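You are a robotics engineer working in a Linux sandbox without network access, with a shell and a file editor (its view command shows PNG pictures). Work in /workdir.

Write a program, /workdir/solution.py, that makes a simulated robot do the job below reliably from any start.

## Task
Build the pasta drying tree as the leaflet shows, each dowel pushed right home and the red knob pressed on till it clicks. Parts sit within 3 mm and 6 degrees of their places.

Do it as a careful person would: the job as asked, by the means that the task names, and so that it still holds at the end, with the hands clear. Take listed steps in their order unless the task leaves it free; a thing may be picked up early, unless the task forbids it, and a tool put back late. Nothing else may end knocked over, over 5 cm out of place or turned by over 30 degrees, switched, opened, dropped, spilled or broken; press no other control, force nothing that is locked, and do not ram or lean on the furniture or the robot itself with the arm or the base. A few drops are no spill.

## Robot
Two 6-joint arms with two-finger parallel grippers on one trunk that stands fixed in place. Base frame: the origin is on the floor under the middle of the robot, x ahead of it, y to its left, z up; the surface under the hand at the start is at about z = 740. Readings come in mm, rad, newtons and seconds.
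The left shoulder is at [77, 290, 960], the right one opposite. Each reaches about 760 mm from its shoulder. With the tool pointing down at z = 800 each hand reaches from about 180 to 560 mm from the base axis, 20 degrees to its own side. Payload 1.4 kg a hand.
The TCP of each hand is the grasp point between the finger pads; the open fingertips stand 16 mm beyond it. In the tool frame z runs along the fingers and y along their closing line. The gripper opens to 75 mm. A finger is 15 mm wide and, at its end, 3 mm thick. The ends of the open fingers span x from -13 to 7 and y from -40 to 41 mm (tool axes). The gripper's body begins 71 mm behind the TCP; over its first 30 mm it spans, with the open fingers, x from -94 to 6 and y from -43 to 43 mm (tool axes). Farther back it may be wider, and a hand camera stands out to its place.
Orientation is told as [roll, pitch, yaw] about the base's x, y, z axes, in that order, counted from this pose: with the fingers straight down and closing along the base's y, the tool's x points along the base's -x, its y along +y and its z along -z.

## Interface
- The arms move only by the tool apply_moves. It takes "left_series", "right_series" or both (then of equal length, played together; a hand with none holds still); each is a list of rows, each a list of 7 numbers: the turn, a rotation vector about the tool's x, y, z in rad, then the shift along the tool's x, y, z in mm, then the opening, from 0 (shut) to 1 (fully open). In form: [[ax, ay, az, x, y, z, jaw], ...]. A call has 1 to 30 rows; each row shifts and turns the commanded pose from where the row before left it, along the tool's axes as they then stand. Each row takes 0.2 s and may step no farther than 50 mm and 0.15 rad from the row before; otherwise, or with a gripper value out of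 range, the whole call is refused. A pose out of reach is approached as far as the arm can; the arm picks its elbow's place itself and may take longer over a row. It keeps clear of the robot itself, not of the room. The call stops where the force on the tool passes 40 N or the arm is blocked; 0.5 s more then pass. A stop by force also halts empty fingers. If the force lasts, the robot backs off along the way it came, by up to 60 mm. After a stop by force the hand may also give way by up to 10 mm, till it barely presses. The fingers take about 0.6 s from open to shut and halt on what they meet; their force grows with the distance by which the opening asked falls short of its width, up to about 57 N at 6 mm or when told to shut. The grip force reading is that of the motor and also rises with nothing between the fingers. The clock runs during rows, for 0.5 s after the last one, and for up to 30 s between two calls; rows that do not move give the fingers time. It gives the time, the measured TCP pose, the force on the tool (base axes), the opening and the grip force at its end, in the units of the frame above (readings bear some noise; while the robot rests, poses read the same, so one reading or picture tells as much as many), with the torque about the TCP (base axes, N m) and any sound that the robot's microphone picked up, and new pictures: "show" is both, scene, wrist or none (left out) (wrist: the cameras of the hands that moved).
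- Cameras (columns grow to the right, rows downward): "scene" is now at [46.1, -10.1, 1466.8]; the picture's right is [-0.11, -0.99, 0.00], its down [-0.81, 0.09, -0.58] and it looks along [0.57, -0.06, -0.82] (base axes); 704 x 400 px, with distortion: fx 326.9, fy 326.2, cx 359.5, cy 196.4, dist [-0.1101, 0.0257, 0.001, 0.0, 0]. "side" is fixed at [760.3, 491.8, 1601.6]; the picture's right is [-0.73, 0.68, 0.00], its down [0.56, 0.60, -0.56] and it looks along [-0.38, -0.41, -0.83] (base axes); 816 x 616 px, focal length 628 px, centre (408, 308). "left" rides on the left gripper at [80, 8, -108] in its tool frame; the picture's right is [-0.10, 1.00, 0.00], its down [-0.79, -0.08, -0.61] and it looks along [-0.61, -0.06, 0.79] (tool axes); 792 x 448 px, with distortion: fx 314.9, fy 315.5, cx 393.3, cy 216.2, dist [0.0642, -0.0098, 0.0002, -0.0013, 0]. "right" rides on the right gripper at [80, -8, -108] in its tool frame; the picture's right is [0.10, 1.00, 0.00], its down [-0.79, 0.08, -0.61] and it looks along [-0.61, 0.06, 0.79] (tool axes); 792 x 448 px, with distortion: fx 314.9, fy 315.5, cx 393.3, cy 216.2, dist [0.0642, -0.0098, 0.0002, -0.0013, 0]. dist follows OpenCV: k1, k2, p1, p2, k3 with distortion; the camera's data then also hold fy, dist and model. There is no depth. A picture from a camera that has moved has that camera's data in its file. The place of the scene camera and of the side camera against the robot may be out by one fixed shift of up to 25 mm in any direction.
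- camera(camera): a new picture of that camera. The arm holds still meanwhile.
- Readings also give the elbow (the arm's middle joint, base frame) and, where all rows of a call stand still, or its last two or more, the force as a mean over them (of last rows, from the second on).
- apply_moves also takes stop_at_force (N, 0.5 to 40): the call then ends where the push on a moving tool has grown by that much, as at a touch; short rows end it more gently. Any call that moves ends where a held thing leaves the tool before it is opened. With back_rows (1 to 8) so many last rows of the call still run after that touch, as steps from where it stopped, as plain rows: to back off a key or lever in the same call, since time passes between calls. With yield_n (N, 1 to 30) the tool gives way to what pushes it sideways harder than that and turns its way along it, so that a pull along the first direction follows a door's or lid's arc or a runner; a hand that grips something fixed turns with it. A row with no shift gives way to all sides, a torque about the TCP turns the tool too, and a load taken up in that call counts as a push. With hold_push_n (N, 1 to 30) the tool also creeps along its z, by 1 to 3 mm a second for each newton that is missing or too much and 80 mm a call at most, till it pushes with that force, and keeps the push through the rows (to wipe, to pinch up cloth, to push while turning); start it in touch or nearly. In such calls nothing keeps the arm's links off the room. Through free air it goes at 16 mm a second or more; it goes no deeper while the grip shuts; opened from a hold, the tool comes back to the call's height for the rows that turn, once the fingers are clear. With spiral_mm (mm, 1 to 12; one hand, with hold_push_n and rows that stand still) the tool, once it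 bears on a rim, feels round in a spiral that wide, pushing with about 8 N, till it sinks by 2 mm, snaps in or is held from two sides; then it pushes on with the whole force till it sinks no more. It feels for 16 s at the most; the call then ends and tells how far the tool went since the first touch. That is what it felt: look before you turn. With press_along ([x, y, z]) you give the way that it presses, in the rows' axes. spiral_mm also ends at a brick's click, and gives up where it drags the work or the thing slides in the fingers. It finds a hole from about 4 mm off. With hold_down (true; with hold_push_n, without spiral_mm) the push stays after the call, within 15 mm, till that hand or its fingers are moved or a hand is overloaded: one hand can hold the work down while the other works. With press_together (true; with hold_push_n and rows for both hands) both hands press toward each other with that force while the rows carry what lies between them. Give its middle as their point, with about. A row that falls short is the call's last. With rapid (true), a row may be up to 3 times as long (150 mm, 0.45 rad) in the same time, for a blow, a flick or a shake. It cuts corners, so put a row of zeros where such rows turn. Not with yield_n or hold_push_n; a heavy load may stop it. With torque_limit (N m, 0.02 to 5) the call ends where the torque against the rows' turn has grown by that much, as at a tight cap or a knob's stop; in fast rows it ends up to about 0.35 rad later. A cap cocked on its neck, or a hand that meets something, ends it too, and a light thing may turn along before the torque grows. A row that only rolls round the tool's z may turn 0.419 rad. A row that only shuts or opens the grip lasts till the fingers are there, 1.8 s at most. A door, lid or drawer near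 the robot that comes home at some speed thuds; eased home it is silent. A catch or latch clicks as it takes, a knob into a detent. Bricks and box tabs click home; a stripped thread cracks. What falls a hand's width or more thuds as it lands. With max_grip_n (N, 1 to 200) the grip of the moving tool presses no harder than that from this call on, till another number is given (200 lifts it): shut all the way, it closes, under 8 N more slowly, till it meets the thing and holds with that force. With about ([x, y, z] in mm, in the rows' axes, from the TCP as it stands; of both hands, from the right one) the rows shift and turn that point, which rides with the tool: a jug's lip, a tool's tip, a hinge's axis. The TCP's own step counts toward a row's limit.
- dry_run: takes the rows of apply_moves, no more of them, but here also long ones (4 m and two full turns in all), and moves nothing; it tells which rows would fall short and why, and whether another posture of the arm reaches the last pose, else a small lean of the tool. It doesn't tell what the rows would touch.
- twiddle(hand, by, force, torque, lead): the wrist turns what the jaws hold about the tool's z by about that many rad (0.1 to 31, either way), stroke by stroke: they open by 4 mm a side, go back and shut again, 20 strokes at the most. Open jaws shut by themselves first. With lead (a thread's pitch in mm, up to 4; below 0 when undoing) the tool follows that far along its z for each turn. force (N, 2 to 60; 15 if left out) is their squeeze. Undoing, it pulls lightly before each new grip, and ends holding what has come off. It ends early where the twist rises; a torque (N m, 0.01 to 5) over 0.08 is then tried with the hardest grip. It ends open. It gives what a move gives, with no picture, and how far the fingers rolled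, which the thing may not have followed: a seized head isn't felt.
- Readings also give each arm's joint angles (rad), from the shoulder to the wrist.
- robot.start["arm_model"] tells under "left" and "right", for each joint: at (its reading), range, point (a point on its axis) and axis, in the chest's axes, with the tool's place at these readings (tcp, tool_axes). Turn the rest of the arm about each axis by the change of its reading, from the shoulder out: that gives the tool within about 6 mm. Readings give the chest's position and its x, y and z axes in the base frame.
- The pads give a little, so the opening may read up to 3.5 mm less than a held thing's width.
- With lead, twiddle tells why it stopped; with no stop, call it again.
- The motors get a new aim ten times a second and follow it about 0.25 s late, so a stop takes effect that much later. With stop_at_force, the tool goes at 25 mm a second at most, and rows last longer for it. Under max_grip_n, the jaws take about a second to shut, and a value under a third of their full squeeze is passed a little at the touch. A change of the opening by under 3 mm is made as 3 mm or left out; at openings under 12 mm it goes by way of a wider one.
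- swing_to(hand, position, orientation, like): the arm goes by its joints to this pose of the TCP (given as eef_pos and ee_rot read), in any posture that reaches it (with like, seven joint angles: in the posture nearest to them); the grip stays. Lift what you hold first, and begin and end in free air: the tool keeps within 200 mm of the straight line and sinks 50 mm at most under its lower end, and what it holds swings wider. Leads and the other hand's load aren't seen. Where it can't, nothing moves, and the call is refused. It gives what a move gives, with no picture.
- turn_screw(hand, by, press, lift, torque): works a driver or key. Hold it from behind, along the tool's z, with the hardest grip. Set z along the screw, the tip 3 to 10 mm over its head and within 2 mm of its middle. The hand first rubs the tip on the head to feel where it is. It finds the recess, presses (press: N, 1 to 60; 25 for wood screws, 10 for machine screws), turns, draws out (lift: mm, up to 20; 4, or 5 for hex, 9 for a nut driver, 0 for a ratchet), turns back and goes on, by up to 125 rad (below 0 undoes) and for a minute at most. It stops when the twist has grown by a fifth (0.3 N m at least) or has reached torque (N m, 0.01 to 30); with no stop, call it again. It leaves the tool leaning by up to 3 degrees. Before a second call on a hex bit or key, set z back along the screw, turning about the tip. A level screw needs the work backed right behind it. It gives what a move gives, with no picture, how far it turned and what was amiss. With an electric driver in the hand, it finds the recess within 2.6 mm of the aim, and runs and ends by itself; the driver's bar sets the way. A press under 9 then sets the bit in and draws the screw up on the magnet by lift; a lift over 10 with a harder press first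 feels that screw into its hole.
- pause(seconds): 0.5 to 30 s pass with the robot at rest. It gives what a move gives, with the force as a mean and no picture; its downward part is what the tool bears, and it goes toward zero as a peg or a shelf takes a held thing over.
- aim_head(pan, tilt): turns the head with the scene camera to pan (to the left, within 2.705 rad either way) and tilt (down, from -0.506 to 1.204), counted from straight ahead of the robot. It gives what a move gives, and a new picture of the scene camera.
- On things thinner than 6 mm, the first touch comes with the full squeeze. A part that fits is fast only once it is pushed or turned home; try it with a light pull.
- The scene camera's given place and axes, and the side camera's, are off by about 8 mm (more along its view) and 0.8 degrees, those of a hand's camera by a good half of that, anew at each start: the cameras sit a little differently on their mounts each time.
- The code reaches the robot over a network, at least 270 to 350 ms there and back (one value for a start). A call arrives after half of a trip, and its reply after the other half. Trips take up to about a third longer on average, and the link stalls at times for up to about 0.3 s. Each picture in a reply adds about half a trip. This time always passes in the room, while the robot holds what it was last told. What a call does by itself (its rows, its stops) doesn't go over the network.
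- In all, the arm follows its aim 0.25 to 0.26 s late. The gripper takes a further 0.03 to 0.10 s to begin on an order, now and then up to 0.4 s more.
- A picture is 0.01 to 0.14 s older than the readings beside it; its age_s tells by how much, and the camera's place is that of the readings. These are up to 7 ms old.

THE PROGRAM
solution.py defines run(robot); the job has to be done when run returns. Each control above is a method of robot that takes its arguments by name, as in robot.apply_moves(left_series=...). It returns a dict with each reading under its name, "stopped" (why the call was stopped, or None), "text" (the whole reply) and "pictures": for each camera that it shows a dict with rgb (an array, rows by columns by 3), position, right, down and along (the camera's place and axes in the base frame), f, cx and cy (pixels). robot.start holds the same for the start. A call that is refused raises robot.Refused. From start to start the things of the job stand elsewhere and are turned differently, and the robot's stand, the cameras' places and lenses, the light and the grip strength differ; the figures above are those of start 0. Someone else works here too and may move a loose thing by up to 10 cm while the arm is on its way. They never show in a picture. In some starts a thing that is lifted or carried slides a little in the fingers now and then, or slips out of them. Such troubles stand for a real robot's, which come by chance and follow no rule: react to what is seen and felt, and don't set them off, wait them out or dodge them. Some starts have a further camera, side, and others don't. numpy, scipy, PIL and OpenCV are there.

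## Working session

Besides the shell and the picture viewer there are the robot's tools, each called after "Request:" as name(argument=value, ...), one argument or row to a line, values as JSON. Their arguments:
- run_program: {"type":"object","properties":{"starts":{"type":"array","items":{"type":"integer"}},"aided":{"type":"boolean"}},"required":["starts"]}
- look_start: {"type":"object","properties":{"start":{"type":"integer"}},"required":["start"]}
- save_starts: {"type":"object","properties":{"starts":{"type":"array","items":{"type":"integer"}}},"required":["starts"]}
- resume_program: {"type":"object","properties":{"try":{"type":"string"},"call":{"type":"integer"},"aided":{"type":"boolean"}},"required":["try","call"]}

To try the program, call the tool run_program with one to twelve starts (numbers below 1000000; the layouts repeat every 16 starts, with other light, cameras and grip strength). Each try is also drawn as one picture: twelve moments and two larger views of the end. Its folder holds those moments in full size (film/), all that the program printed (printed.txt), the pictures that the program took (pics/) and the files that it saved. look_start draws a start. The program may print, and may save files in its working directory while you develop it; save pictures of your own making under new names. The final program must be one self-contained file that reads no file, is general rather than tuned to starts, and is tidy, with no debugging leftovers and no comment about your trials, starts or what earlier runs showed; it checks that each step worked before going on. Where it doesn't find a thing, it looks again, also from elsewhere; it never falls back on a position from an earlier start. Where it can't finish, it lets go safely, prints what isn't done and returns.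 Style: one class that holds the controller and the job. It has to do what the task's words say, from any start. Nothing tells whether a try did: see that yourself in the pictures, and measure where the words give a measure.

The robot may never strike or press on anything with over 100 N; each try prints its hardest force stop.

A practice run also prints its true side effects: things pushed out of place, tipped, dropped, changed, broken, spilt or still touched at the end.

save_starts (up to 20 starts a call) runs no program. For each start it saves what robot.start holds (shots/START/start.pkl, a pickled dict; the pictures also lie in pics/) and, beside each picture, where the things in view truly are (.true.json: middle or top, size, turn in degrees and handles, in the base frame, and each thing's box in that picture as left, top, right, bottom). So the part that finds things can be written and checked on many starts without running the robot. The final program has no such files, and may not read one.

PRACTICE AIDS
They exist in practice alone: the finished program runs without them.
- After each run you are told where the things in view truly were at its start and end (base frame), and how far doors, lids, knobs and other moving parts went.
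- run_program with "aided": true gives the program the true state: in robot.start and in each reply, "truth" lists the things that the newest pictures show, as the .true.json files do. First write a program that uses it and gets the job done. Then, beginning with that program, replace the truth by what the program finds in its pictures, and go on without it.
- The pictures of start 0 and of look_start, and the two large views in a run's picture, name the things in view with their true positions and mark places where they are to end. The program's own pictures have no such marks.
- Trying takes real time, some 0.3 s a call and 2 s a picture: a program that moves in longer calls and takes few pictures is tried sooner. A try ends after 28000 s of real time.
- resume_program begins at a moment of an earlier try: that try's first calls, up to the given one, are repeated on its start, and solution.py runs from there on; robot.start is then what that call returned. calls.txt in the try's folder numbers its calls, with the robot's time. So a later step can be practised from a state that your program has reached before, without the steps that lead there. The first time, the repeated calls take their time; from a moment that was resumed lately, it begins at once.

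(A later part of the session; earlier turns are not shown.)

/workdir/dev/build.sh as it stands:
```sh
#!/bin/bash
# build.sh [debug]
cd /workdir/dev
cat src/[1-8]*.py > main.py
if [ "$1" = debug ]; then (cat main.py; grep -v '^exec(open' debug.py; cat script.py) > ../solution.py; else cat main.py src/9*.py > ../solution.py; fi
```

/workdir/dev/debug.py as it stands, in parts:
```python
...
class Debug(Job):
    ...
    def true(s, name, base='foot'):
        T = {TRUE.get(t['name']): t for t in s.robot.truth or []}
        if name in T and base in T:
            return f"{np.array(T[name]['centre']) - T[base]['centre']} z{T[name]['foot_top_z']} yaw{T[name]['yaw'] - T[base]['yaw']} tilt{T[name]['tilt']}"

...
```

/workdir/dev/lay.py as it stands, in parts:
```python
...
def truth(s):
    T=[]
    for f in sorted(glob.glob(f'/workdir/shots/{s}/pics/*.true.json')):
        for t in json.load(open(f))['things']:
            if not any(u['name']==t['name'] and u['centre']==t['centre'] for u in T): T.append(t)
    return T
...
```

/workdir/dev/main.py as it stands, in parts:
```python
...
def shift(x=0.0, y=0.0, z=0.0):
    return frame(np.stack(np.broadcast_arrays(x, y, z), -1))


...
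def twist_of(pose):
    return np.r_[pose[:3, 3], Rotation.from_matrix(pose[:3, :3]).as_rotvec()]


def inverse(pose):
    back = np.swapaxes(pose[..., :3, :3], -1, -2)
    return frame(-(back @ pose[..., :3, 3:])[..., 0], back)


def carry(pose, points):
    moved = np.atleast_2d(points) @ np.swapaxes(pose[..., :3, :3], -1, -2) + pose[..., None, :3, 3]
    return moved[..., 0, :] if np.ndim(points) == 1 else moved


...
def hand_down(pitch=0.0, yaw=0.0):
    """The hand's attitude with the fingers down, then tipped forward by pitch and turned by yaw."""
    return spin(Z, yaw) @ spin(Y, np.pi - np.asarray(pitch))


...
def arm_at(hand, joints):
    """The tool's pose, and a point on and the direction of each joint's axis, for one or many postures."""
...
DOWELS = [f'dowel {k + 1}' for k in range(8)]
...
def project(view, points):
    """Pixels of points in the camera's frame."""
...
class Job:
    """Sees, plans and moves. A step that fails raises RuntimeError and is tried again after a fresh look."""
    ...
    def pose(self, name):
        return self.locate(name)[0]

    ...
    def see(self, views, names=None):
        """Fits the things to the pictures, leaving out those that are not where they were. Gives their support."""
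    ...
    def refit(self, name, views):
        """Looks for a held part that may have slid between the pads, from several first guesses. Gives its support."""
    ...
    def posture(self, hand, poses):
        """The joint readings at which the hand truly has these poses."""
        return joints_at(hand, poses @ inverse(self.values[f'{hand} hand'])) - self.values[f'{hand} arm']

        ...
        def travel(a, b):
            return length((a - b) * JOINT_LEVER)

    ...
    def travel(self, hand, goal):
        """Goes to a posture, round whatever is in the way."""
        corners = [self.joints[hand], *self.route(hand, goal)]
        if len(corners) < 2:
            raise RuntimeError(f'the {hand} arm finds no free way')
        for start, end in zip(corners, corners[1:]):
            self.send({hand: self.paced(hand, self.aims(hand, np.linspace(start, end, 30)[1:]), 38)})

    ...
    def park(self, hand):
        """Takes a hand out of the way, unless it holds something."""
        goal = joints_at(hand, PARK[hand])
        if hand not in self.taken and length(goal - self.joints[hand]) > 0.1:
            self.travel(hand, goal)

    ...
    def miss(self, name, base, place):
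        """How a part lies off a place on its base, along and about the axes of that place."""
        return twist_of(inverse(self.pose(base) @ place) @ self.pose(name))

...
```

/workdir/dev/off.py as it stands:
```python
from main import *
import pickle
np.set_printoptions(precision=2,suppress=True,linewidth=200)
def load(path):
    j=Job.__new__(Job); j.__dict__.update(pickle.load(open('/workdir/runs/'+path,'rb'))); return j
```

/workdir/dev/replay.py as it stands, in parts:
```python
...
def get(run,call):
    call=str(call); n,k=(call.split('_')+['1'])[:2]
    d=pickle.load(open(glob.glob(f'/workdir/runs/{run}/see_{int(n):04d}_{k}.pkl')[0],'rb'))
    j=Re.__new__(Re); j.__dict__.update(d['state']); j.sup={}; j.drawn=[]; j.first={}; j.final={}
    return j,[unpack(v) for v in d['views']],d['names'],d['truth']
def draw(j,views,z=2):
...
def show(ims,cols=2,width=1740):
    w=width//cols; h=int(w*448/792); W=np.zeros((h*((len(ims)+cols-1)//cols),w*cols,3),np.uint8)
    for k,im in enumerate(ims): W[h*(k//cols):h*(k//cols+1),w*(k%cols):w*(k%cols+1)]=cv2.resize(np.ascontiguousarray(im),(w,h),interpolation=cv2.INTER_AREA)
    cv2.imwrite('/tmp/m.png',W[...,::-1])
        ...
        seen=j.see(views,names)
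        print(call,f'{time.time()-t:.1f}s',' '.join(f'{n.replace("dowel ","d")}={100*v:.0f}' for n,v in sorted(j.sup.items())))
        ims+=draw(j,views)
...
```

```bash
cd /workdir/dev; f(){ sed -n "/^\[$2 /,/^\[$3 /p" ../runs/033_start$1/notes.txt | sed -E 's/ d[0-9]=([6-9][0-9]|100)//g; s/ (cross|foot|plain)=[0-9]+//g' | grep -v "refit.*merit [89]" | cut -c1-120; }; f 9 "67[0-9]" "72[0-9]"; echo ...; f 9 "83[0-9]" "94[0-9]"
```

```text
[671 1270s] see lr drilled=98  1.3s
[671 1270s] miss dowel 4 [-1.9  1.4 -1.1] [0.3 0.2 0.3]
[674 1274s] see lr drilled=98  4.0s
[674 1274s] miss dowel 4 [ 0.8 -2.3  1.6] [-0.1 -0.1  0.1]
[677 1278s] see lr drilled=99  1.3s
[677 1278s] miss dowel 4 [-2.  -1.7  0.4] [-0.   0.4 -0.2]
[680 1283s] see lr d7=54 drilled=99  3.1s
[680 1283s] miss dowel 4 [1.3 0.1 1.2] [-0.  -0.  -0.1]
[683 1287s] see lr d7=54 drilled=98  0.7s
[683 1287s] miss dowel 4 [-0.4  0.1  0. ] [0.1 0.1 0. ]
[683 1287s] miss dowel 4 [ 0.7  0.1 36. ] [0.1 0.1 0. ]
[686 1291s] see lr drilled=98  4.3s
[686 1291s] miss dowel 4 [ 0.2 -0.3 25.4] [ 0.2  0.1 -0. ]
[686 1291s] true r 109.9 tilt 15 post [418.0, -41.0, 954.0] 0
[687 1297s] lean right 23 felt -18 err 0.30 left 23 felt -18 err 0.20
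[689 1297s] see lr d5=15 drilled=99 MISSED d5 2.6s
[689 1297s] miss dowel 4 [ 0.9 -0.   0.6] [-2.  -0.3  0.5]
[689 1297s] true r 85.9 tilt 15 post [415.0, -38.0, 955.0] 0
[690 1302s] lean right 27 felt -26 err 0.38 left 27 felt -29 err 0.31
[695 1310s] see lr drilled=98  3.3s
[695 1310s] miss dowel 4 [ 0.4 -0.1  3.1] [-0.7  0.1  0.5]
[695 1310s] FAIL dowel 5 RuntimeError('the dowel is not home') mount:1592 < add_dowel:1654
[695 1310s] CHECKPOINT failed
[699 1317s] see r drilled=96  0.7s
[702 1332s] see s drilled=77 knob=58  0.8s
[704 1338s] see r d7=44 drilled=74  1.6s
[704 1338s] GRIP drilled right p60 [ -3.  -3. 116.] cost 0.5
[707 1344s] see r drilled=95  0.5s
[709 1347s] see r drilled=96  0.9s
[712 1352s] gap 39.7
[713 1352s] see r drilled=98  0.9s
[713 1352s] GRIP dowel 4 left p40@138 cost 0.8
[715 1360s] see l drilled=97  0.6s
[717 1363s] see l drilled=99  2.2s
[721 1370s] gap 9.0
...
[830 1580s] see lr d4=23 drilled=99 MISSED d4 1.3s
[830 1580s] miss dowel 2 [ 0.6 -0.9  0.6] [-0.2 -0.   0.3]
[833 1584s] see lr d4=26 drilled=99 MISSED d4 1.9s
[833 1584s] miss dowel 2 [-0.   2.4 -0.9] [0.2 0.  0.3]
[836 1589s] see lr d4=24 drilled=99 MISSED d4 3.2s
[836 1589s] miss dowel 2 [ 2.5 -0.5 -0.9] [-0.1 -0.3  0.4]
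[839 1593s] see lr d4=24 drilled=99 MISSED d4 1.8s
[839 1593s] miss dowel 2 [ 2.6  0.1 -1.4] [-0.1 -0.2  0.2]
[842 1598s] see lr d4=24 drilled=99 MISSED d4 2.4s
[842 1598s] miss dowel 2 [-1.2 -0.9 -0.8] [-0.1  0.1  0.5]
[845 1603s] see lr d4=18 drilled=99 MISSED d4 2.6s
[845 1603s] miss dowel 2 [-0.1  0.2  1.1] [-0.   0.1  0.4]
[845 1603s] miss dowel 2 [ 0.9  0.2 37.1] [-0.   0.1  0.4]
[848 1607s] see lr d4=23 drilled=100 MISSED d4 2.9s
[848 1607s] refit dowel 2 0.83 merit 74 84 84 78 83 80 81 25 4.1s
[848 1607s] miss dowel 2 [ 1.2 -0.4 29.2] [ 0.7 -0.4  1.2]
[848 1607s] true r 115.2 tilt 5 post [421.0, -40.0, 954.0] 0
[851 1614s] see lr d4=19 drilled=99 MISSED d4 2.0s
[851 1614s] miss dowel 2 [-0.3 -0.1 21.6] [ 0.5 -0.   1.2]
[851 1614s] true r 107.7 tilt 6 post [421.0, -40.0, 954.0] 0
[852 1621s] lean right 19 felt -17 err 0.28 left 19 felt -20 err 0.23
[854 1621s] see lr d3=22 d4=15 drilled=99 MISSED d3 d4 2.1s
[854 1621s] refit dowel 2 0.79 merit 44 83 79 83 79 79 24 28 3.0s
[854 1621s] SLID dowel 2 [11.3  2.2  0.5] [ 1.  -5.  -0.7] 0.55
[854 1621s] miss dowel 2 [-0.5 -0.1 16.2] [ 3.5 -2.6  1.1]
[854 1621s] true r 102.8 tilt 7 post [422.0, -40.0, 954.0] 1
[855 1629s] lean right 19 felt -20 err 0.28 left 19 felt -22 err 0.27
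[857 1629s] see lr d4=26 drilled=99 MISSED d4 1.6s
[857 1629s] refit dowel 2 0.84 merit 36 85 85 85 85 85 85 20 3.6s
[857 1629s] SLID dowel 2 [12.4 -1.4  1.5] [-0.6 -5.4 -0.6] 0.54
[857 1629s] miss dowel 2 [-0.3  0.2 17.1] [ 2.8 -2.9  0.9]
[857 1629s] true r 102.2 tilt 6 post [422.0, -41.0, 954.0] 1
[858 1638s] lean right 22 felt -22 err 0.32 left 22 felt -24 err 0.32
[860 1638s] see lr d4=34 drilled=97 MISSED d4 1.6s
[860 1638s] refit dowel 2 0.86 merit 45 82 82 82 82 82 82 17 2.8s
[860 1638s] SLID dowel 2 [12.  -0.8  1.5] [-0.4 -5.2  0.7] 0.53
[860 1638s] miss dowel 2 [-0.3  0.4 16.7] [ 2.1 -2.8  1.4]
[860 1638s] true r 101.9 tilt 6 post [422.0, -41.0, 954.0] 1
[861 1646s] lean right 25 felt -24 err 0.37 left 25 felt -26 err 0.37
[863 1646s] see lr d4=34 drilled=99 MISSED d4 1.4s
[863 1646s] refit dowel 2 0.85 merit 46 85 85 85 85 85 85 34 3.0s
[863 1646s] SLID dowel 2 [ 9.8 -0.2  3.6] [-0.2 -4.3  0.9] 0.46
[863 1646s] miss dowel 2 [-0.6  0.  16.5] [ 2.  -2.5  1.4]
[863 1646s] true r 101.0 tilt 6 post [422.0, -41.0, 954.0] 1
[864 1654s] lean right 28 felt -27 err 0.40 left 28 felt -26 err 0.37
[866 1654s] see lr drilled=98  1.0s
[866 1654s] refit dowel 2 0.92 merit 67 82 74 73 82 82 76 82 2.9s
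[866 1654s] SLID dowel 2 [-3.1  0.5 14.5] [0.3 1.5 1.3] 0.92
[866 1654s] miss dowel 2 [-0.7 -1.1 -1.7] [-1.7 -0.3 -0.2]
[866 1654s] true r 84.4 tilt 10 post [420.0, -36.0, 954.0] 1
[867 1661s] lean right 32 felt -28 err 0.45 left 32 felt -27 err 0.45
[872 1670s] see lr d2=37 d4=51 drilled=99 MISSED cross d2 1.8s
[872 1670s] see lr  0.3s
[872 1670s] SLID dowel 2 [-2.2 -9.  -6.1] [-1.5 -1.6 -0.7] 0.70
[872 1670s] miss dowel 2 [ -0.3 -10.5  -7.5] [-2.7 -2.2 -0.9]
[872 1670s] FAIL dowel 7 RuntimeError('the dowel is not home') mount:1592 < add_dowel:1654
[872 1670s] CHECKPOINT failed
[876 1679s] see r drilled=99  0.4s
[880 1696s] see s d2=34 drilled=68 knob=59 MISSED d2 1.1s
[883 1704s] see r d2=10 drilled=97 knob=55 MISSED d2 1.0s
[883 1704s] GRIP drilled right p60 [  3.  -3. 146.] cost 1.2
[885 1709s] see r d2=27 drilled=96 MISSED d2 0.7s
[887 1712s] see r d2=12 d4=51 drilled=98 MISSED d2 0.6s
[890 1718s] gap 39.7
[891 1718s] see r d2=43 drilled=98  0.4s
[891 1718s] GRIP dowel 2 left p45@129 cost 0.9
[893 1725s] see l drilled=95  0.7s
[895 1728s] see l d5=17 drilled=96 MISSED plain d5 1.4s
[900 1737s] gap 9.0
[902 1737s] see lr drilled=99  0.8s
[902 1737s] refit dowel 2 0.73 merit 71 29 67 52 58 74 41 20 2.5s
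[902 1737s] miss dowel 2 [-1.1 -9.8 -8.4] [-3.   0.3  4.3]
[903 1746s] lean right 23 felt -20 err 0.32 left 23 felt -20 err 0.25
[908 1753s] see lr d2=51 drilled=98  0.9s
[908 1753s] miss dowel 2 [-0.7 -9.7 -8.4] [-2.7  0.   3.9]
[908 1753s] FAIL dowel 7 RuntimeError('the dowel is not home') mount:1592 < add_dowel:1654
[908 1753s] CHECKPOINT failed
[912 1760s] see r d4=40 drilled=96 MISSED d4 0.4s
[916 1776s] see s d2=51 drilled=67 knob=57  0.5s
[919 1784s] see r d1=24 d2=56 drilled=97 knob=97 MISSED d1 1.2s
[919 1784s] GRIP drilled right p60 [  3.  -3. 146.] cost 1.1
[921 1789s] see r d4=45 drilled=96  0.4s
[923 1791s] see r d2=51 d4=46 drilled=97  0.3s
[926 1797s] gap 39.7
[927 1797s] see r d2=50 drilled=100  0.4s
[927 1797s] GRIP dowel 2 left p45@139 cost 0.9
[929 1804s] see l d2=45 drilled=97  0.6s
[931 1808s] see l drilled=89  0.7s
[936 1816s] gap 9.0
[938 1816s] see lr d5=51 drilled=99  0.8s
[938 1816s] refit dowel 2 0.94 merit 72 70 79 62 79 79 22 41 2.9s
[938 1816s] SLID dowel 2 [0.4 4.6 6.8] [ 1.3  0.9 -1. ] 0.50
[938 1816s] miss dowel 2 [-2.4 -4.1 -1.3] [-1.9  1.4  3.1]
[939 1825s] lean right 23 felt -21 err 0.32 left 23 felt -21 err 0.26
[944 1832s] see lr drilled=99  1.0s
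```

```bash
cd /workdir/dev; head -30 dry6.py; cat lay.py | head -20; python3 - <<'E'
from off import *
from lay import truth
for s in range(16):
    T={t['name']:t for t in truth(s)}
    print(s,[(n.split()[0][:5],t['centre'][:2],t['yaw']) for n,t in T.items() if n in('cross bar','pegged foot bar','plain post','drilled post','top knob') and t['centre'][0]<290])
E
```

```text
from off import *
import re,collections
D=pickle.load(open('/workdir/runs/024_start7/dry.pkl','rb'))
print(collections.Counter(d['text'][:22] for d in D))
def parts(h,q,gap):
    a=arm_at(h,q); return [place_balls(a.tool,finger_balls(gap)),place_balls(a.tool,HAND_BALLS[:9]),place_balls(a.tool,HAND_BALLS[9:11]),place_balls(a.tool,HAND_BALLS[-2:]),link_balls(a)]
free=[];hit=[]
for d in D:
    if d['text'].startswith('EXC'): continue
    rows=[int(x) for x in re.findall(r'row (\d+): ',d['text'])]
    m=[int(x) for x in re.findall(r'row (\d+): the arm would meet',d['text'])]
    k=min(rows)-2 if rows else 21
    L,R=parts('left',d['Q']['left'],8),parts('right',d['Q']['right'],38)
    g=np.array([[[gap_to_balls(a[i],b[i]) for b in R] for a in L] for i in range(21)])
    if k>0: free.append(g[:k].min(0))
    if m and min(m)-2==k and k>0: hit.append((g[k],d))
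free=np.array(free); print('fingers, body, neck, camera, links'); print(free.min(0).round()); print(np.percentile(free,10,axis=0).round())
H=np.array([h[0] for h in hit]); print(np.median(H,0).round()); print(H.max(0).round())
for g,d in hit[:60:4]: print([int(v) for v in d['par']], g[1:3,1:3].min().round(), g[0].round(), g[:,0].round(), g[3].round(), re.findall(r'(\w+) hand would fall short: row ([\d, ]+)',d['text']))
import json,glob,numpy as np
def truth(s):
    T=[]
    for f in sorted(glob.glob(f'/workdir/shots/{s}/pics/*.true.json')):
        for t in json.load(open(f))['things']:
            if not any(u['name']==t['name'] and u['centre']==t['centre'] for u in T): T.append(t)
    return T
if __name__=='__main__':
    import cv2
    W=np.full((4*330,4*480,3),255,np.uint8)
    for s in range(16):
        im=np.full((330,480,3),255,np.uint8); k=0.36
        P=lambda x,y:(int(240-y*k),int(325-(x-50)*k))
        for y in (300,-300): cv2.circle(im,P(60,y),20,(0,0,0),1)
        cv2.circle(im,P(410,-30),int(145*k),(0,180,0),1)
        for t in truth(s):
            a=np.radians(t['yaw']); R=np.array([[np.cos(a),-np.sin(a)],[np.sin(a),np.cos(a)]]); h=np.array(t['size'][:2])/2
            c=[P(*(t['centre'][:2]+R@(h*q))) for q in ((1,1),(1,-1),(-1,-1),(-1,1))]
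            cv2.polylines(im,[np.array(c)],True,(200,0,0),1)
            if t['name']!='dowel': cv2.putText(im,t['name'][:5],P(*t['centre'][:2]),0,0.4,(0,0,200),1)
0 []
1 [('plain', [271.0, -322.0], 74.0)]
2 [('cross', [250.0, -438.0], 145.0), ('plain', [260.0, 64.0], 20.0), ('top', [213.0, -96.0], 90.0)]
3 []
4 [('cross', [238.0, 52.0], -178.0)]
5 [('plain', [284.0, -148.0], 38.0), ('top', [230.0, -371.0], -88.0)]
6 []
7 [('plain', [289.0, 24.0], -126.0), ('drill', [236.0, -247.0], -137.0)]
8 [('plain', [239.0, 40.0], 87.0), ('top', [222.0, -304.0], -100.0)]
9 []
10 [('drill', [269.0, -208.0], -80.0)]
11 []
12 [('plain', [240.0, -167.0], -77.0)]
13 [('cross', [232.0, 102.0], -172.0), ('top', [279.0, -185.0], -66.0)]
14 []
15 [('drill', [241.0, -149.0], 12.0)]
```

Request:
save_starts(
  starts=[20,29,36,45],
)

```text
shots/20: start.pkl, pics/000_scene.true.json, pics/000_right.true.json, pics/000_left.true.json, pics/000_side.true.json
shots/29: start.pkl, pics/000_scene.true.json, pics/000_right.true.json, pics/000_left.true.json, pics/000_side.true.json
shots/36: start.pkl, pics/000_scene.true.json, pics/000_right.true.json, pics/000_left.true.json, pics/000_side.true.json
shots/45: start.pkl, pics/000_scene.true.json, pics/000_right.true.json, pics/000_left.true.json, pics/000_side.true.json
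```

```bash
cd /workdir/dev; python3 - <<'E'
from off import *
from lay import truth
for s in (4,20,36,13,29,45):
    T={t['name']:t for t in truth(s)}
    print(s,[(n.split()[0][:5],t['centre'][:2],t['yaw']) for n,t in T.items() if n in('cross bar','pegged foot bar','plain post','drilled post','top knob','dowel rest')])
from replay import *
ims=[]
for s,c in ((4,88),(13,10)):
    import os
    f=sorted(glob.glob(f'/workdir/runs/033_start{s}/see_*_1.pkl'))
    for p in f:
        n=int(p.split('_')[-2])
        if n>=c:
            j,views,names,truth=get(f'033_start{s}',n)
            if views[0].camera=='scene': break
    v=views[0]; im=cv2.resize(np.clip(255*(v.image/255)**0.6,0,255).astype(np.uint8),None,fx=2,fy=2,interpolation=cv2.INTER_CUBIC)
    for x,col in ((168,(0,255,0)),(150,(255,0,0))):
      for y in range(-430,431,20):
        p=project(v,carry(inverse(v.given),np.array([x,y,880.])))*2; cv2.circle(im,tuple(int(a) for a in p),2,col,-1)
    ims.append(im[400:])
cv2.imwrite('/tmp/m.png',np.vstack(ims)[...,::-1])
E
cat dry.py | head -30; ls ../runs | head -40 | tr '\n' ' '
```

```text
4 [('pegge', [643.0, -41.0], 90.0), ('cross', [238.0, 52.0], -178.0), ('plain', [414.0, -80.0], 30.0), ('drill', [319.0, -350.0], -95.0), ('top', [301.0, -256.0], -10.0), ('dowel', [355.0, 360.0], -96.0)]
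20 [('pegge', [643.0, -41.0], 90.0), ('cross', [238.0, 52.0], -178.0), ('plain', [414.0, -80.0], 30.0), ('drill', [319.0, -350.0], -95.0), ('top', [301.0, -256.0], -10.0), ('dowel', [355.0, 360.0], -96.0)]
36 [('pegge', [643.0, -41.0], 90.0), ('cross', [238.0, 52.0], -178.0), ('plain', [414.0, -80.0], 30.0), ('drill', [319.0, -350.0], -95.0), ('top', [301.0, -256.0], -10.0), ('dowel', [355.0, 360.0], -96.0)]
13 [('pegge', [446.0, 132.0], -158.0), ('cross', [232.0, 102.0], -172.0), ('plain', [350.0, -288.0], 79.0), ('drill', [421.0, -121.0], 178.0), ('top', [279.0, -185.0], -66.0), ('dowel', [378.0, 451.0], -85.0)]
29 [('pegge', [446.0, 132.0], -158.0), ('cross', [232.0, 102.0], -172.0), ('plain', [350.0, -288.0], 79.0), ('drill', [421.0, -121.0], 178.0), ('top', [279.0, -185.0], -66.0), ('dowel', [378.0, 451.0], -85.0)]
45 [('pegge', [446.0, 132.0], -158.0), ('cross', [232.0, 102.0], -172.0), ('plain', [350.0, -288.0], 79.0), ('drill', [421.0, -121.0], 178.0), ('top', [279.0, -185.0], -66.0), ('dowel', [378.0, 451.0], -85.0)]
from off import *
import re
D=pickle.load(open('/workdir/runs/024_start7/dry.pkl','rb'))
def parts(hand,q,gap):
    arm=arm_at(hand,q); return place_balls(arm.tool,finger_balls(gap)),place_balls(arm.tool,HAND_BALLS[:-2]),place_balls(arm.tool,HAND_BALLS[-2:]),link_balls(arm)
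res=[]
for d in D:
    m=[int(x) for x in re.findall(r'row (\d+): the arm would meet',d['text'])]
    other=re.findall(r'row (\d+): (?!the arm would meet)([^;]*)',d['text'])
    k=min(m)-2 if m else None
    L,R=parts('left',d['Q']['left'],8),parts('right',d['Q']['right'],38)
    g=np.array([[[gap_to_balls(L[a][i],R[b][i]) for b in range(3)] for a in range(3)] for i in range(21)])
    G=g.reshape(21,-1).min(1)
    res.append((k,G,d['par'],other))
res.sort(key=lambda r:-(99 if r[0] is None else r[0]))
for k,G,p,o in res:
    print(tuple(int(v) for v in p),'F',None if k is None else 2*k, 'gap before/at',(G[:k].min().round() if k else '',G[k].round()) if k is not None else G.min().round(),[(2*int(a)-4,b[:12]) for a,b in o])
002_start1 003_start12 004_start12 005_start12 006_start0 006_start10 006_start2 006_start7 007_start4 008_start7 009_start7 010_start7 011_start7 012_start7 013_start7 014_start7 015_start7 016_start7 017_start7 018_start7 019_start7 020_start7 021_start7 022_start7 023_start7 024_start7 025_start1 026_start1 027_start1 028_start1 029_start1 030_start1 031_start1 032_start0 032_start1 032_start2 032_start3 032_start5 032_start9 033_start1 
```

View /tmp/m.png

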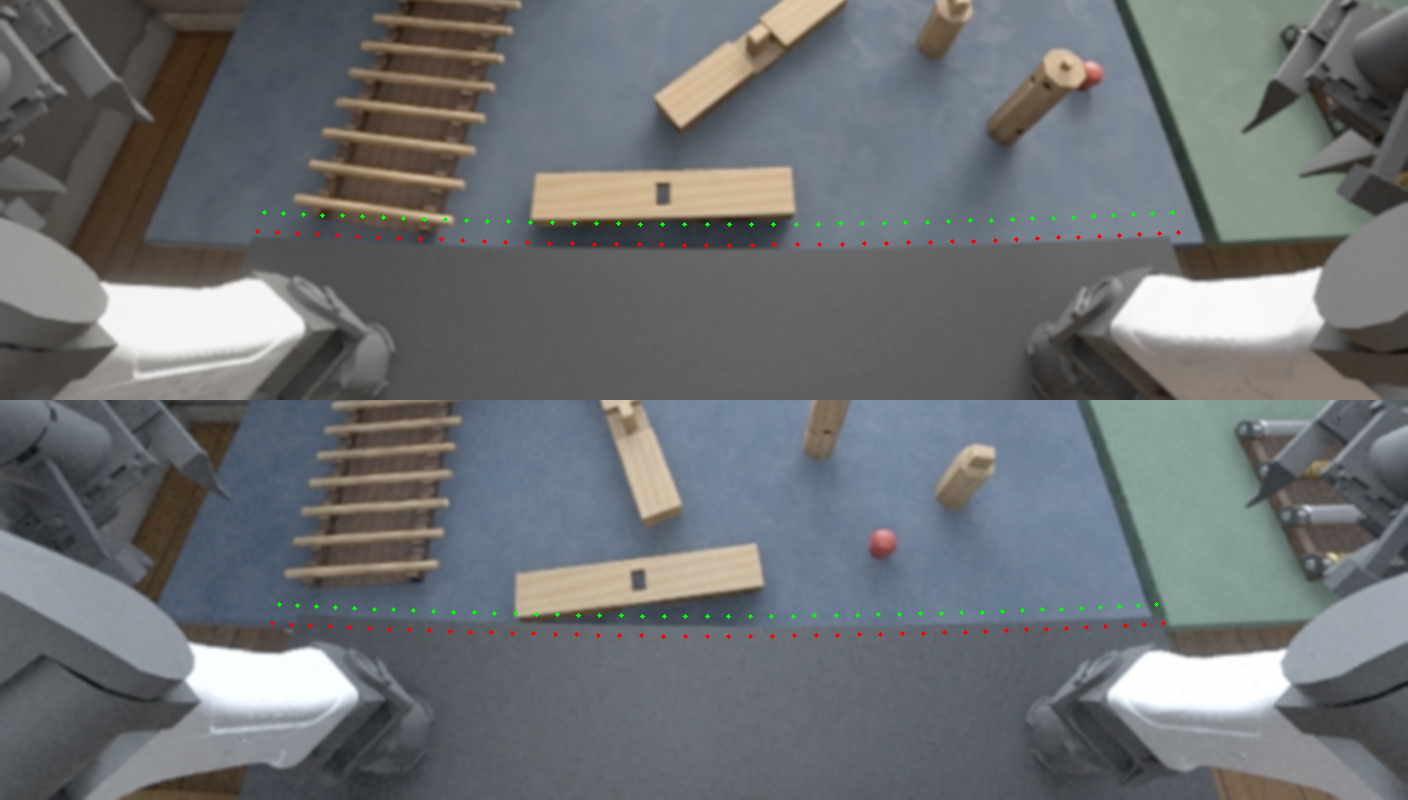

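```bash
cd /workdir/dev; cat > script.py <<'E'
MAXFAIL=5
def run(robot):
    j=Job(robot)
    j.park('right')
    for pitch in (0,0.35):
      P=shift(300,100,900)@hand_down(pitch,-np.pi/2)
      j.travel('left',j.posture('left',P))
      for gap in (74,60,0):
        for z in (763,830):
            now=arm_at('left',j.aim['left']).tool
            T=[now]+[shift(x-300,0,z-900)@P for x in np.arange(300,150,-5)]
            rows=[[*s[3:],*s[:3],gap/75] for s in [twist_of(inverse(a)@b).tolist() for a,b in zip(T,T[1:])]]
            t=robot.dry_run(left_series=rows)['text']
            m=re.findall(r'row (\d+): ([^;]*)',t)
            print(pitch,gap,z,(305-5*int(m[0][0]),m[0][1][:60]) if m else t[:80])
E
./build.sh debug
```

```text
(no output)
```

Request:
run_program(
  starts=[4],
  aided=true,
)

```text
start 4: the program ran to its end; ended at 16 s after 15 calls; force stops 0; side effects: none; picture: runs/035_start4/film.png
truly, at the start (base frame, mm): pegged foot bar middle [643.0, -41.0, 768.0], turned 90.0 degrees; cross bar middle [238.0, 52.0, 755.0], turned -178.0 degrees; plain post middle [414.0, -80.0, 800.0], turned 30.0 degrees; drilled post middle [319.0, -350.0, 828.0], turned -95.0 degrees; dowel middle [216.0, 374.0, 761.0], turned -96.0 degrees; dowel middle [256.0, 370.0, 761.0], turned -96.0 degrees; dowel middle [295.0, 366.0, 761.0], turned -96.0 degrees; dowel middle [335.0, 362.0, 761.0], turned -96.0 degrees; dowel middle [375.0, 358.0, 761.0], turned -96.0 degrees; dowel middle [415.0, 354.0, 761.0], turned -96.0 degrees; dowel middle [455.0, 350.0, 761.0], turned -96.0 degrees; dowel middle [494.0, 346.0, 761.0], turned -96.0 degrees; top knob middle [301.0, -256.0, 758.0], turned -10.0 degrees; dowel rest middle [355.0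, 360.0, 751.0], turned -96.0 degrees
truly, at the end (base frame, mm): pegged foot bar middle [643.0, -41.0, 768.0], turned 90.0 degrees; cross bar middle [238.0, 52.0, 755.0], turned -178.0 degrees; plain post middle [414.0, -80.0, 800.0], turned 30.0 degrees; drilled post middle [319.0, -350.0, 828.0], turned -95.0 degrees; dowel middle [216.0, 374.0, 761.0], turned -96.0 degrees; dowel middle [256.0, 370.0, 761.0], turned -96.0 degrees; dowel middle [295.0, 366.0, 761.0], turned -96.0 degrees; dowel middle [335.0, 362.0, 761.0], turned -96.0 degrees; dowel middle [375.0, 358.0, 761.0], turned -96.0 degrees; dowel middle [415.0, 354.0, 761.0], turned -96.0 degrees; dowel middle [455.0, 350.0, 761.0], turned -96.0 degrees; dowel middle [494.0, 346.0, 761.0], turned -96.0 degrees; top knob middle [301.0, -256.0, 758.0], turned -10.0 degrees; dowel rest middle [355.0, 360.0, 751.0], turned -96.0 degrees
0 74 763 (220, "the arm would meet the robot's body")
0 74 830 (210, "the arm would meet the robot's body")
0 60 763 (220, "the arm would meet the robot's body")
0 60 830 (210, "the arm would meet the robot's body")
0 0 763 (220, "the arm would meet the robot's body")
0 0 830 (210, "the arm would meet the robot's body")
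0.35 74 763 (220, "the arm would meet the robot's body")
0.35 74 830 (210, "the arm would meet the robot's body")
0.35 60 763 (220, "the arm would meet the robot's body")
0.35 60 830 (210, "the arm would meet the robot's body")
0.35 0 763 (220, "the arm would meet the robot's body")
0.35 0 830 (210, "the arm would meet the robot's body")
```

```bash
cd /workdir/dev; python3 - <<'E'
from replay import *
ims=[]
for run,call in (('033_start1',604),('033_start9',833),('033_start9',872)):
    j,views,names,truth=get(run,call)
    for n in DOWELS:
        if j.parents[n]=='drilled':
            m=j.miss(n,'drilled',j.seats[n]); R=(j.pose('drilled')@j.seats[n])[:3,:3]; U=np.c_[Z,np.cross(R[:,2],Z),R[:,2]].T@R
            sd=np.sqrt(np.diag(j.covariance[j.slots[n],j.slots[n]]))
            print('  ',n,(U@m[:3]).round(1),np.degrees(U@m[3:]).round(1),'sd',sd[:3].round(2),np.degrees(sd[3:]).round(2))
    j.see(views,names); print(call,' '.join(f'{n.replace("dowel ","d")}={100*v:.0f}' for n,v in sorted(j.sup.items())))
    ims+=draw(j,views)
show(ims,2)
E
```

```text
   dowel 3 [-0.3 -0.1 -0.1] [ 1.1  0.  -0.1] sd [0.16 0.23 0.43] [0.11 0.09 1.29]
   dowel 4 [ 0.4  0.3 -0.8] [ 0.8 -1.3 -0.5] sd [0.11 0.13 0.15] [0.07 0.05 1.13]
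   dowel 5 [-0.1  0.4 -0.8] [ 0.7 -0.5 -2. ] sd [0.08 0.18 0.13] [0.09 0.04 1.28]
   dowel 6 [ 0.5  0.5 -1.4] [ 0.8 -1.6  1.2] sd [0.09 0.09 0.12] [0.05 0.04 1.07]
   dowel 7 [ 0.4  0.1 -1.1] [-1.1 -1.6 -0.4] sd [0.06 0.11 0.11] [0.06 0.03 1.  ]
   dowel 8 [-0.4  0.7 -0.9] [0.6 0.3 1.3] sd [0.07 0.12 0.12] [0.07 0.04 1.2 ]
604 cross=100 d3=98 d4=100 d5=26 d6=55 d8=25 drilled=96 foot=100 plain=79
   dowel 3 [-0.3 -0.2 -0.9] [ 0.3  0.  -0.6] sd [0.13 0.21 0.18] [0.1  0.06 1.24]
   dowel 4 [ 0.1  0.1 -0.6] [ 0.2 -0.3 -0.7] sd [0.09 0.19 0.13] [0.09 0.04 1.24]
   dowel 5 [ 0.1  0.5 -1.1] [ 0.4 -0.4  0.5] sd [0.08 0.13 0.11] [0.07 0.04 1.18]
   dowel 6 [ 0.3  0.  -0.9] [ 0.8 -1.5  0.1] sd [0.11 0.11 0.17] [0.07 0.06 1.15]
   dowel 7 [ 0.1  0.1 -1.2] [ 1.  -1.3  0.2] sd [0.1  0.11 0.13] [0.06 0.05 1.16]
   dowel 8 [ 0.3  0.3 -0.6] [ 1.  -0.5  0.2] sd [0.06 0.15 0.15] [0.09 0.03 1.22]
833 d3=100 d4=22 d5=79 d6=100 d8=99 drilled=99 foot=100 plain=61
   dowel 2 [-0.8 -1.1 -1.7] [-1.7 -0.2 -0.2] sd [1.03 1.04 1.05] [1.01 1.01 3.24]
   dowel 3 [-0.2  0.  -1. ] [ 0.3 -0.  -1.5] sd [0.08 0.2  0.11] [0.09 0.04 1.21]
   dowel 4 [ 0.   0.1 -0.6] [ 0.2 -0.4 -0.8] sd [0.09 0.18 0.13] [0.09 0.04 1.24]
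   dowel 5 [ 0.1  0.4 -1.1] [ 0.3 -0.4  0.8] sd [0.07 0.12 0.11] [0.07 0.04 1.16]
   dowel 6 [ 0.3  0.  -1. ] [ 0.9 -1.4  0.1] sd [0.1  0.11 0.17] [0.06 0.05 1.15]
   dowel 7 [ 0.1  0.1 -1.1] [ 0.9 -1.4  0.1] sd [0.1  0.11 0.13] [0.06 0.05 1.16]
   dowel 8 [ 0.4  0.1 -1.1] [ 0.8 -0.6  0.1] sd [0.06 0.15 0.13] [0.08 0.03 1.2 ]
872 cross=4 d2=35 d3=100 d4=51 d5=69 d6=100 d8=96 drilled=97 foot=100 plain=100
```

View /tmp/m.png

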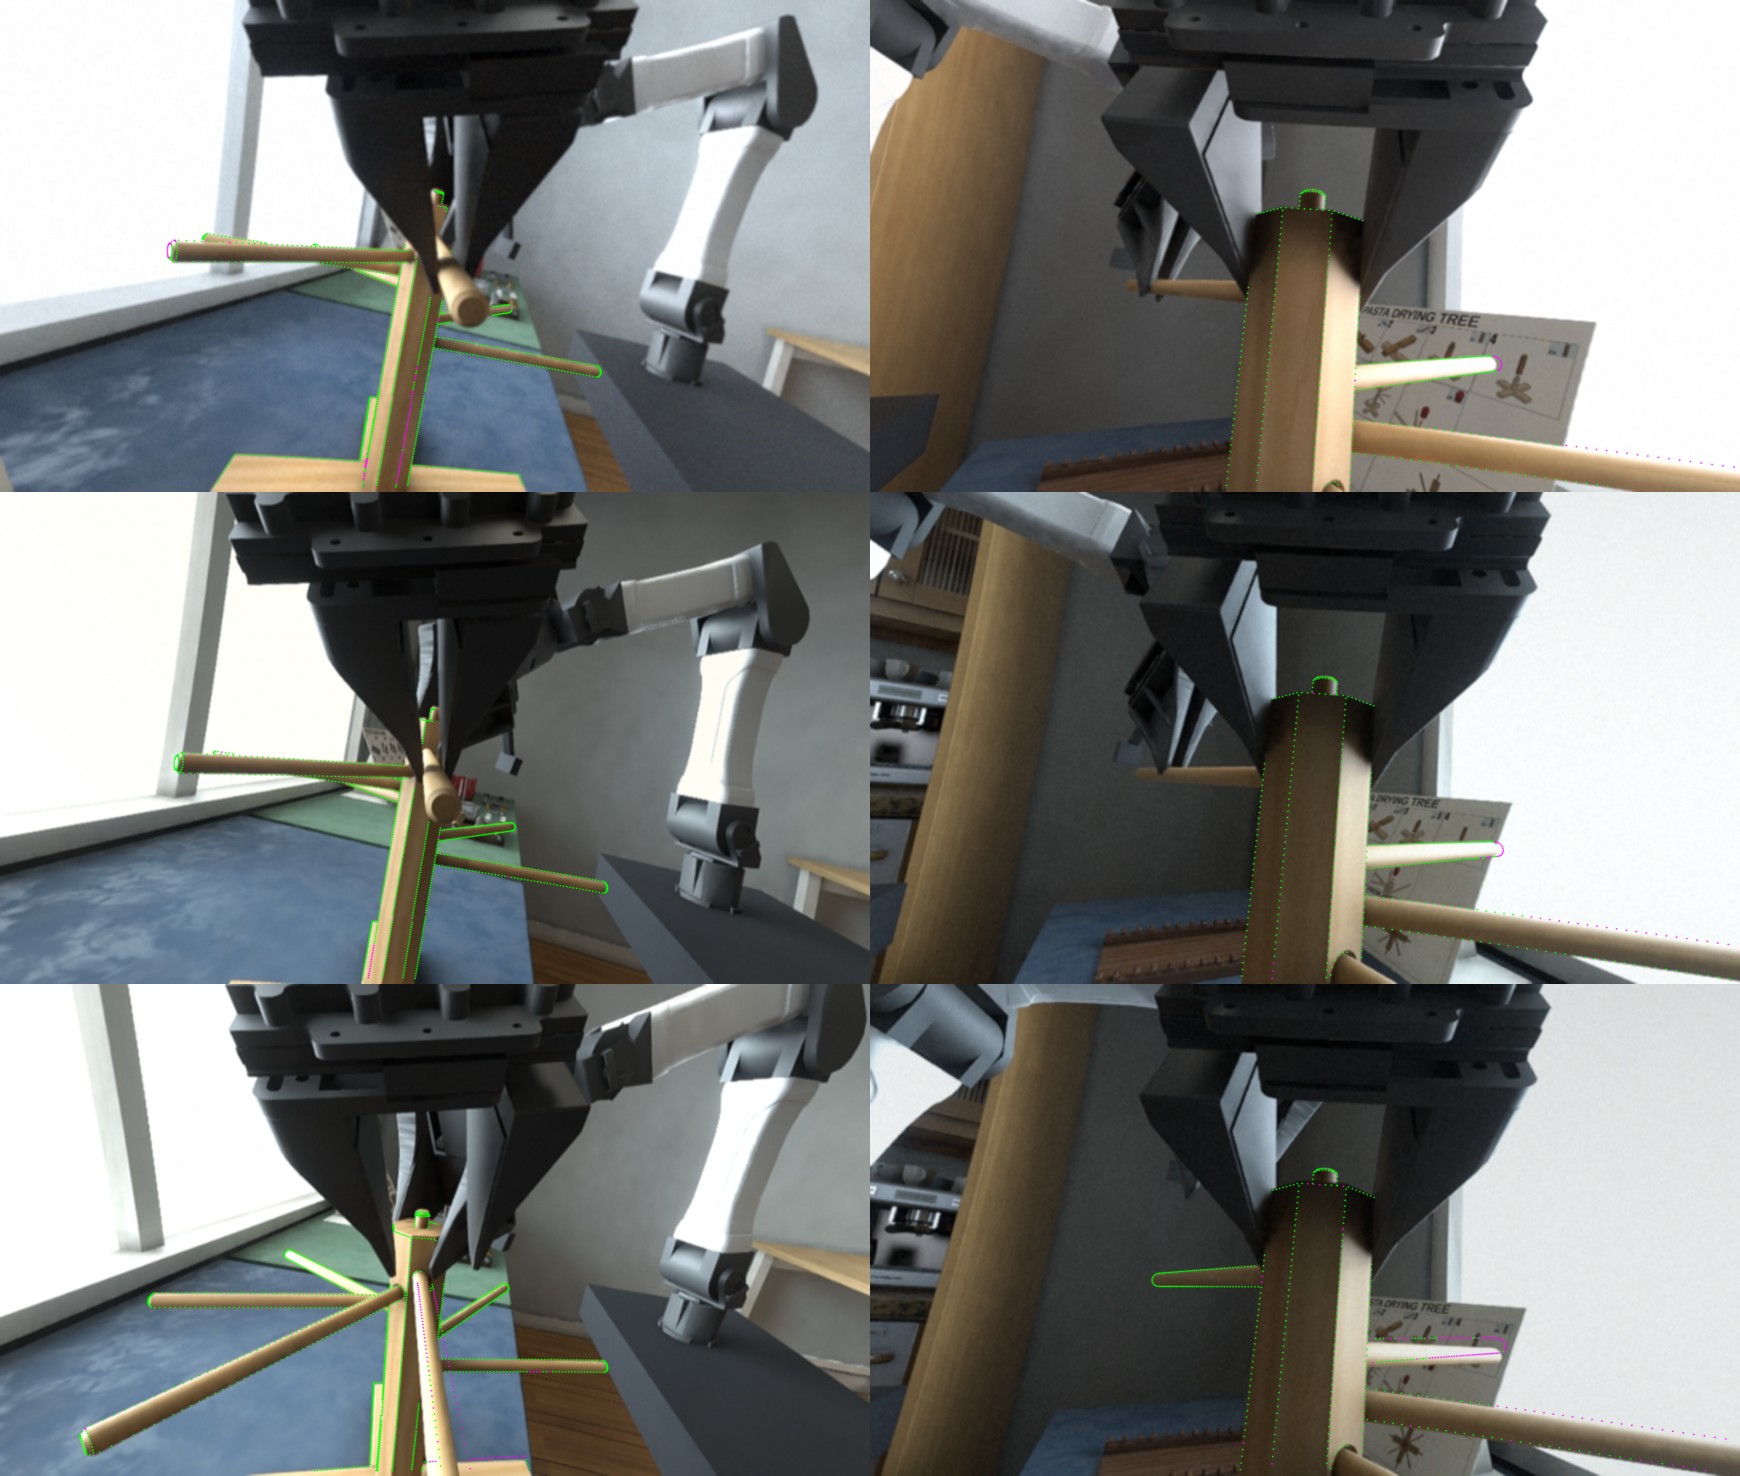

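```bash
cd /workdir/dev; python3 - <<'E'
from replay import *
ims=[]
for run,call in (('033_start14',138),('033_start14',141)):
    j,views,names,truth=get(run,call)
    j.see(views,names); print(j.refit('cross',views)); print(call,' '.join(f'{n.replace("dowel ","d")}={100*v:.0f}' for n,v in sorted(j.sup.items())), j.miss('cross','foot',j.seats['cross']))
    print([(t['name'],t['centre'],t['tilt'],t['foot_top_z']) for t in truth if 'bar' in t['name']])
    ims+=draw(j,views)
show(ims,2)
E
```

```text
0.9999999999999993
138 cross=100 d6=100 drilled=62 foot=100 plain=35 [ 0.94  0.4  19.32  0.   -0.    0.  ]
[('pegged foot bar', [431.0, -69.0, 768.0], 0, [740.0, 796.0]), ('cross bar', [432.0, -69.0, 775.0], 1, [759.0, 790.0])]
0.3643306539657357
141 cross=40 d6=98 drilled=54 foot=100 plain=34 [ 1.13 -0.02  5.99 -0.03 -0.01  0.01]
[('pegged foot bar', [432.0, -70.0, 768.0], 0, [740.0, 796.0]), ('cross bar', [432.0, -69.0, 761.0], 1, [745.0, 777.0])]
```

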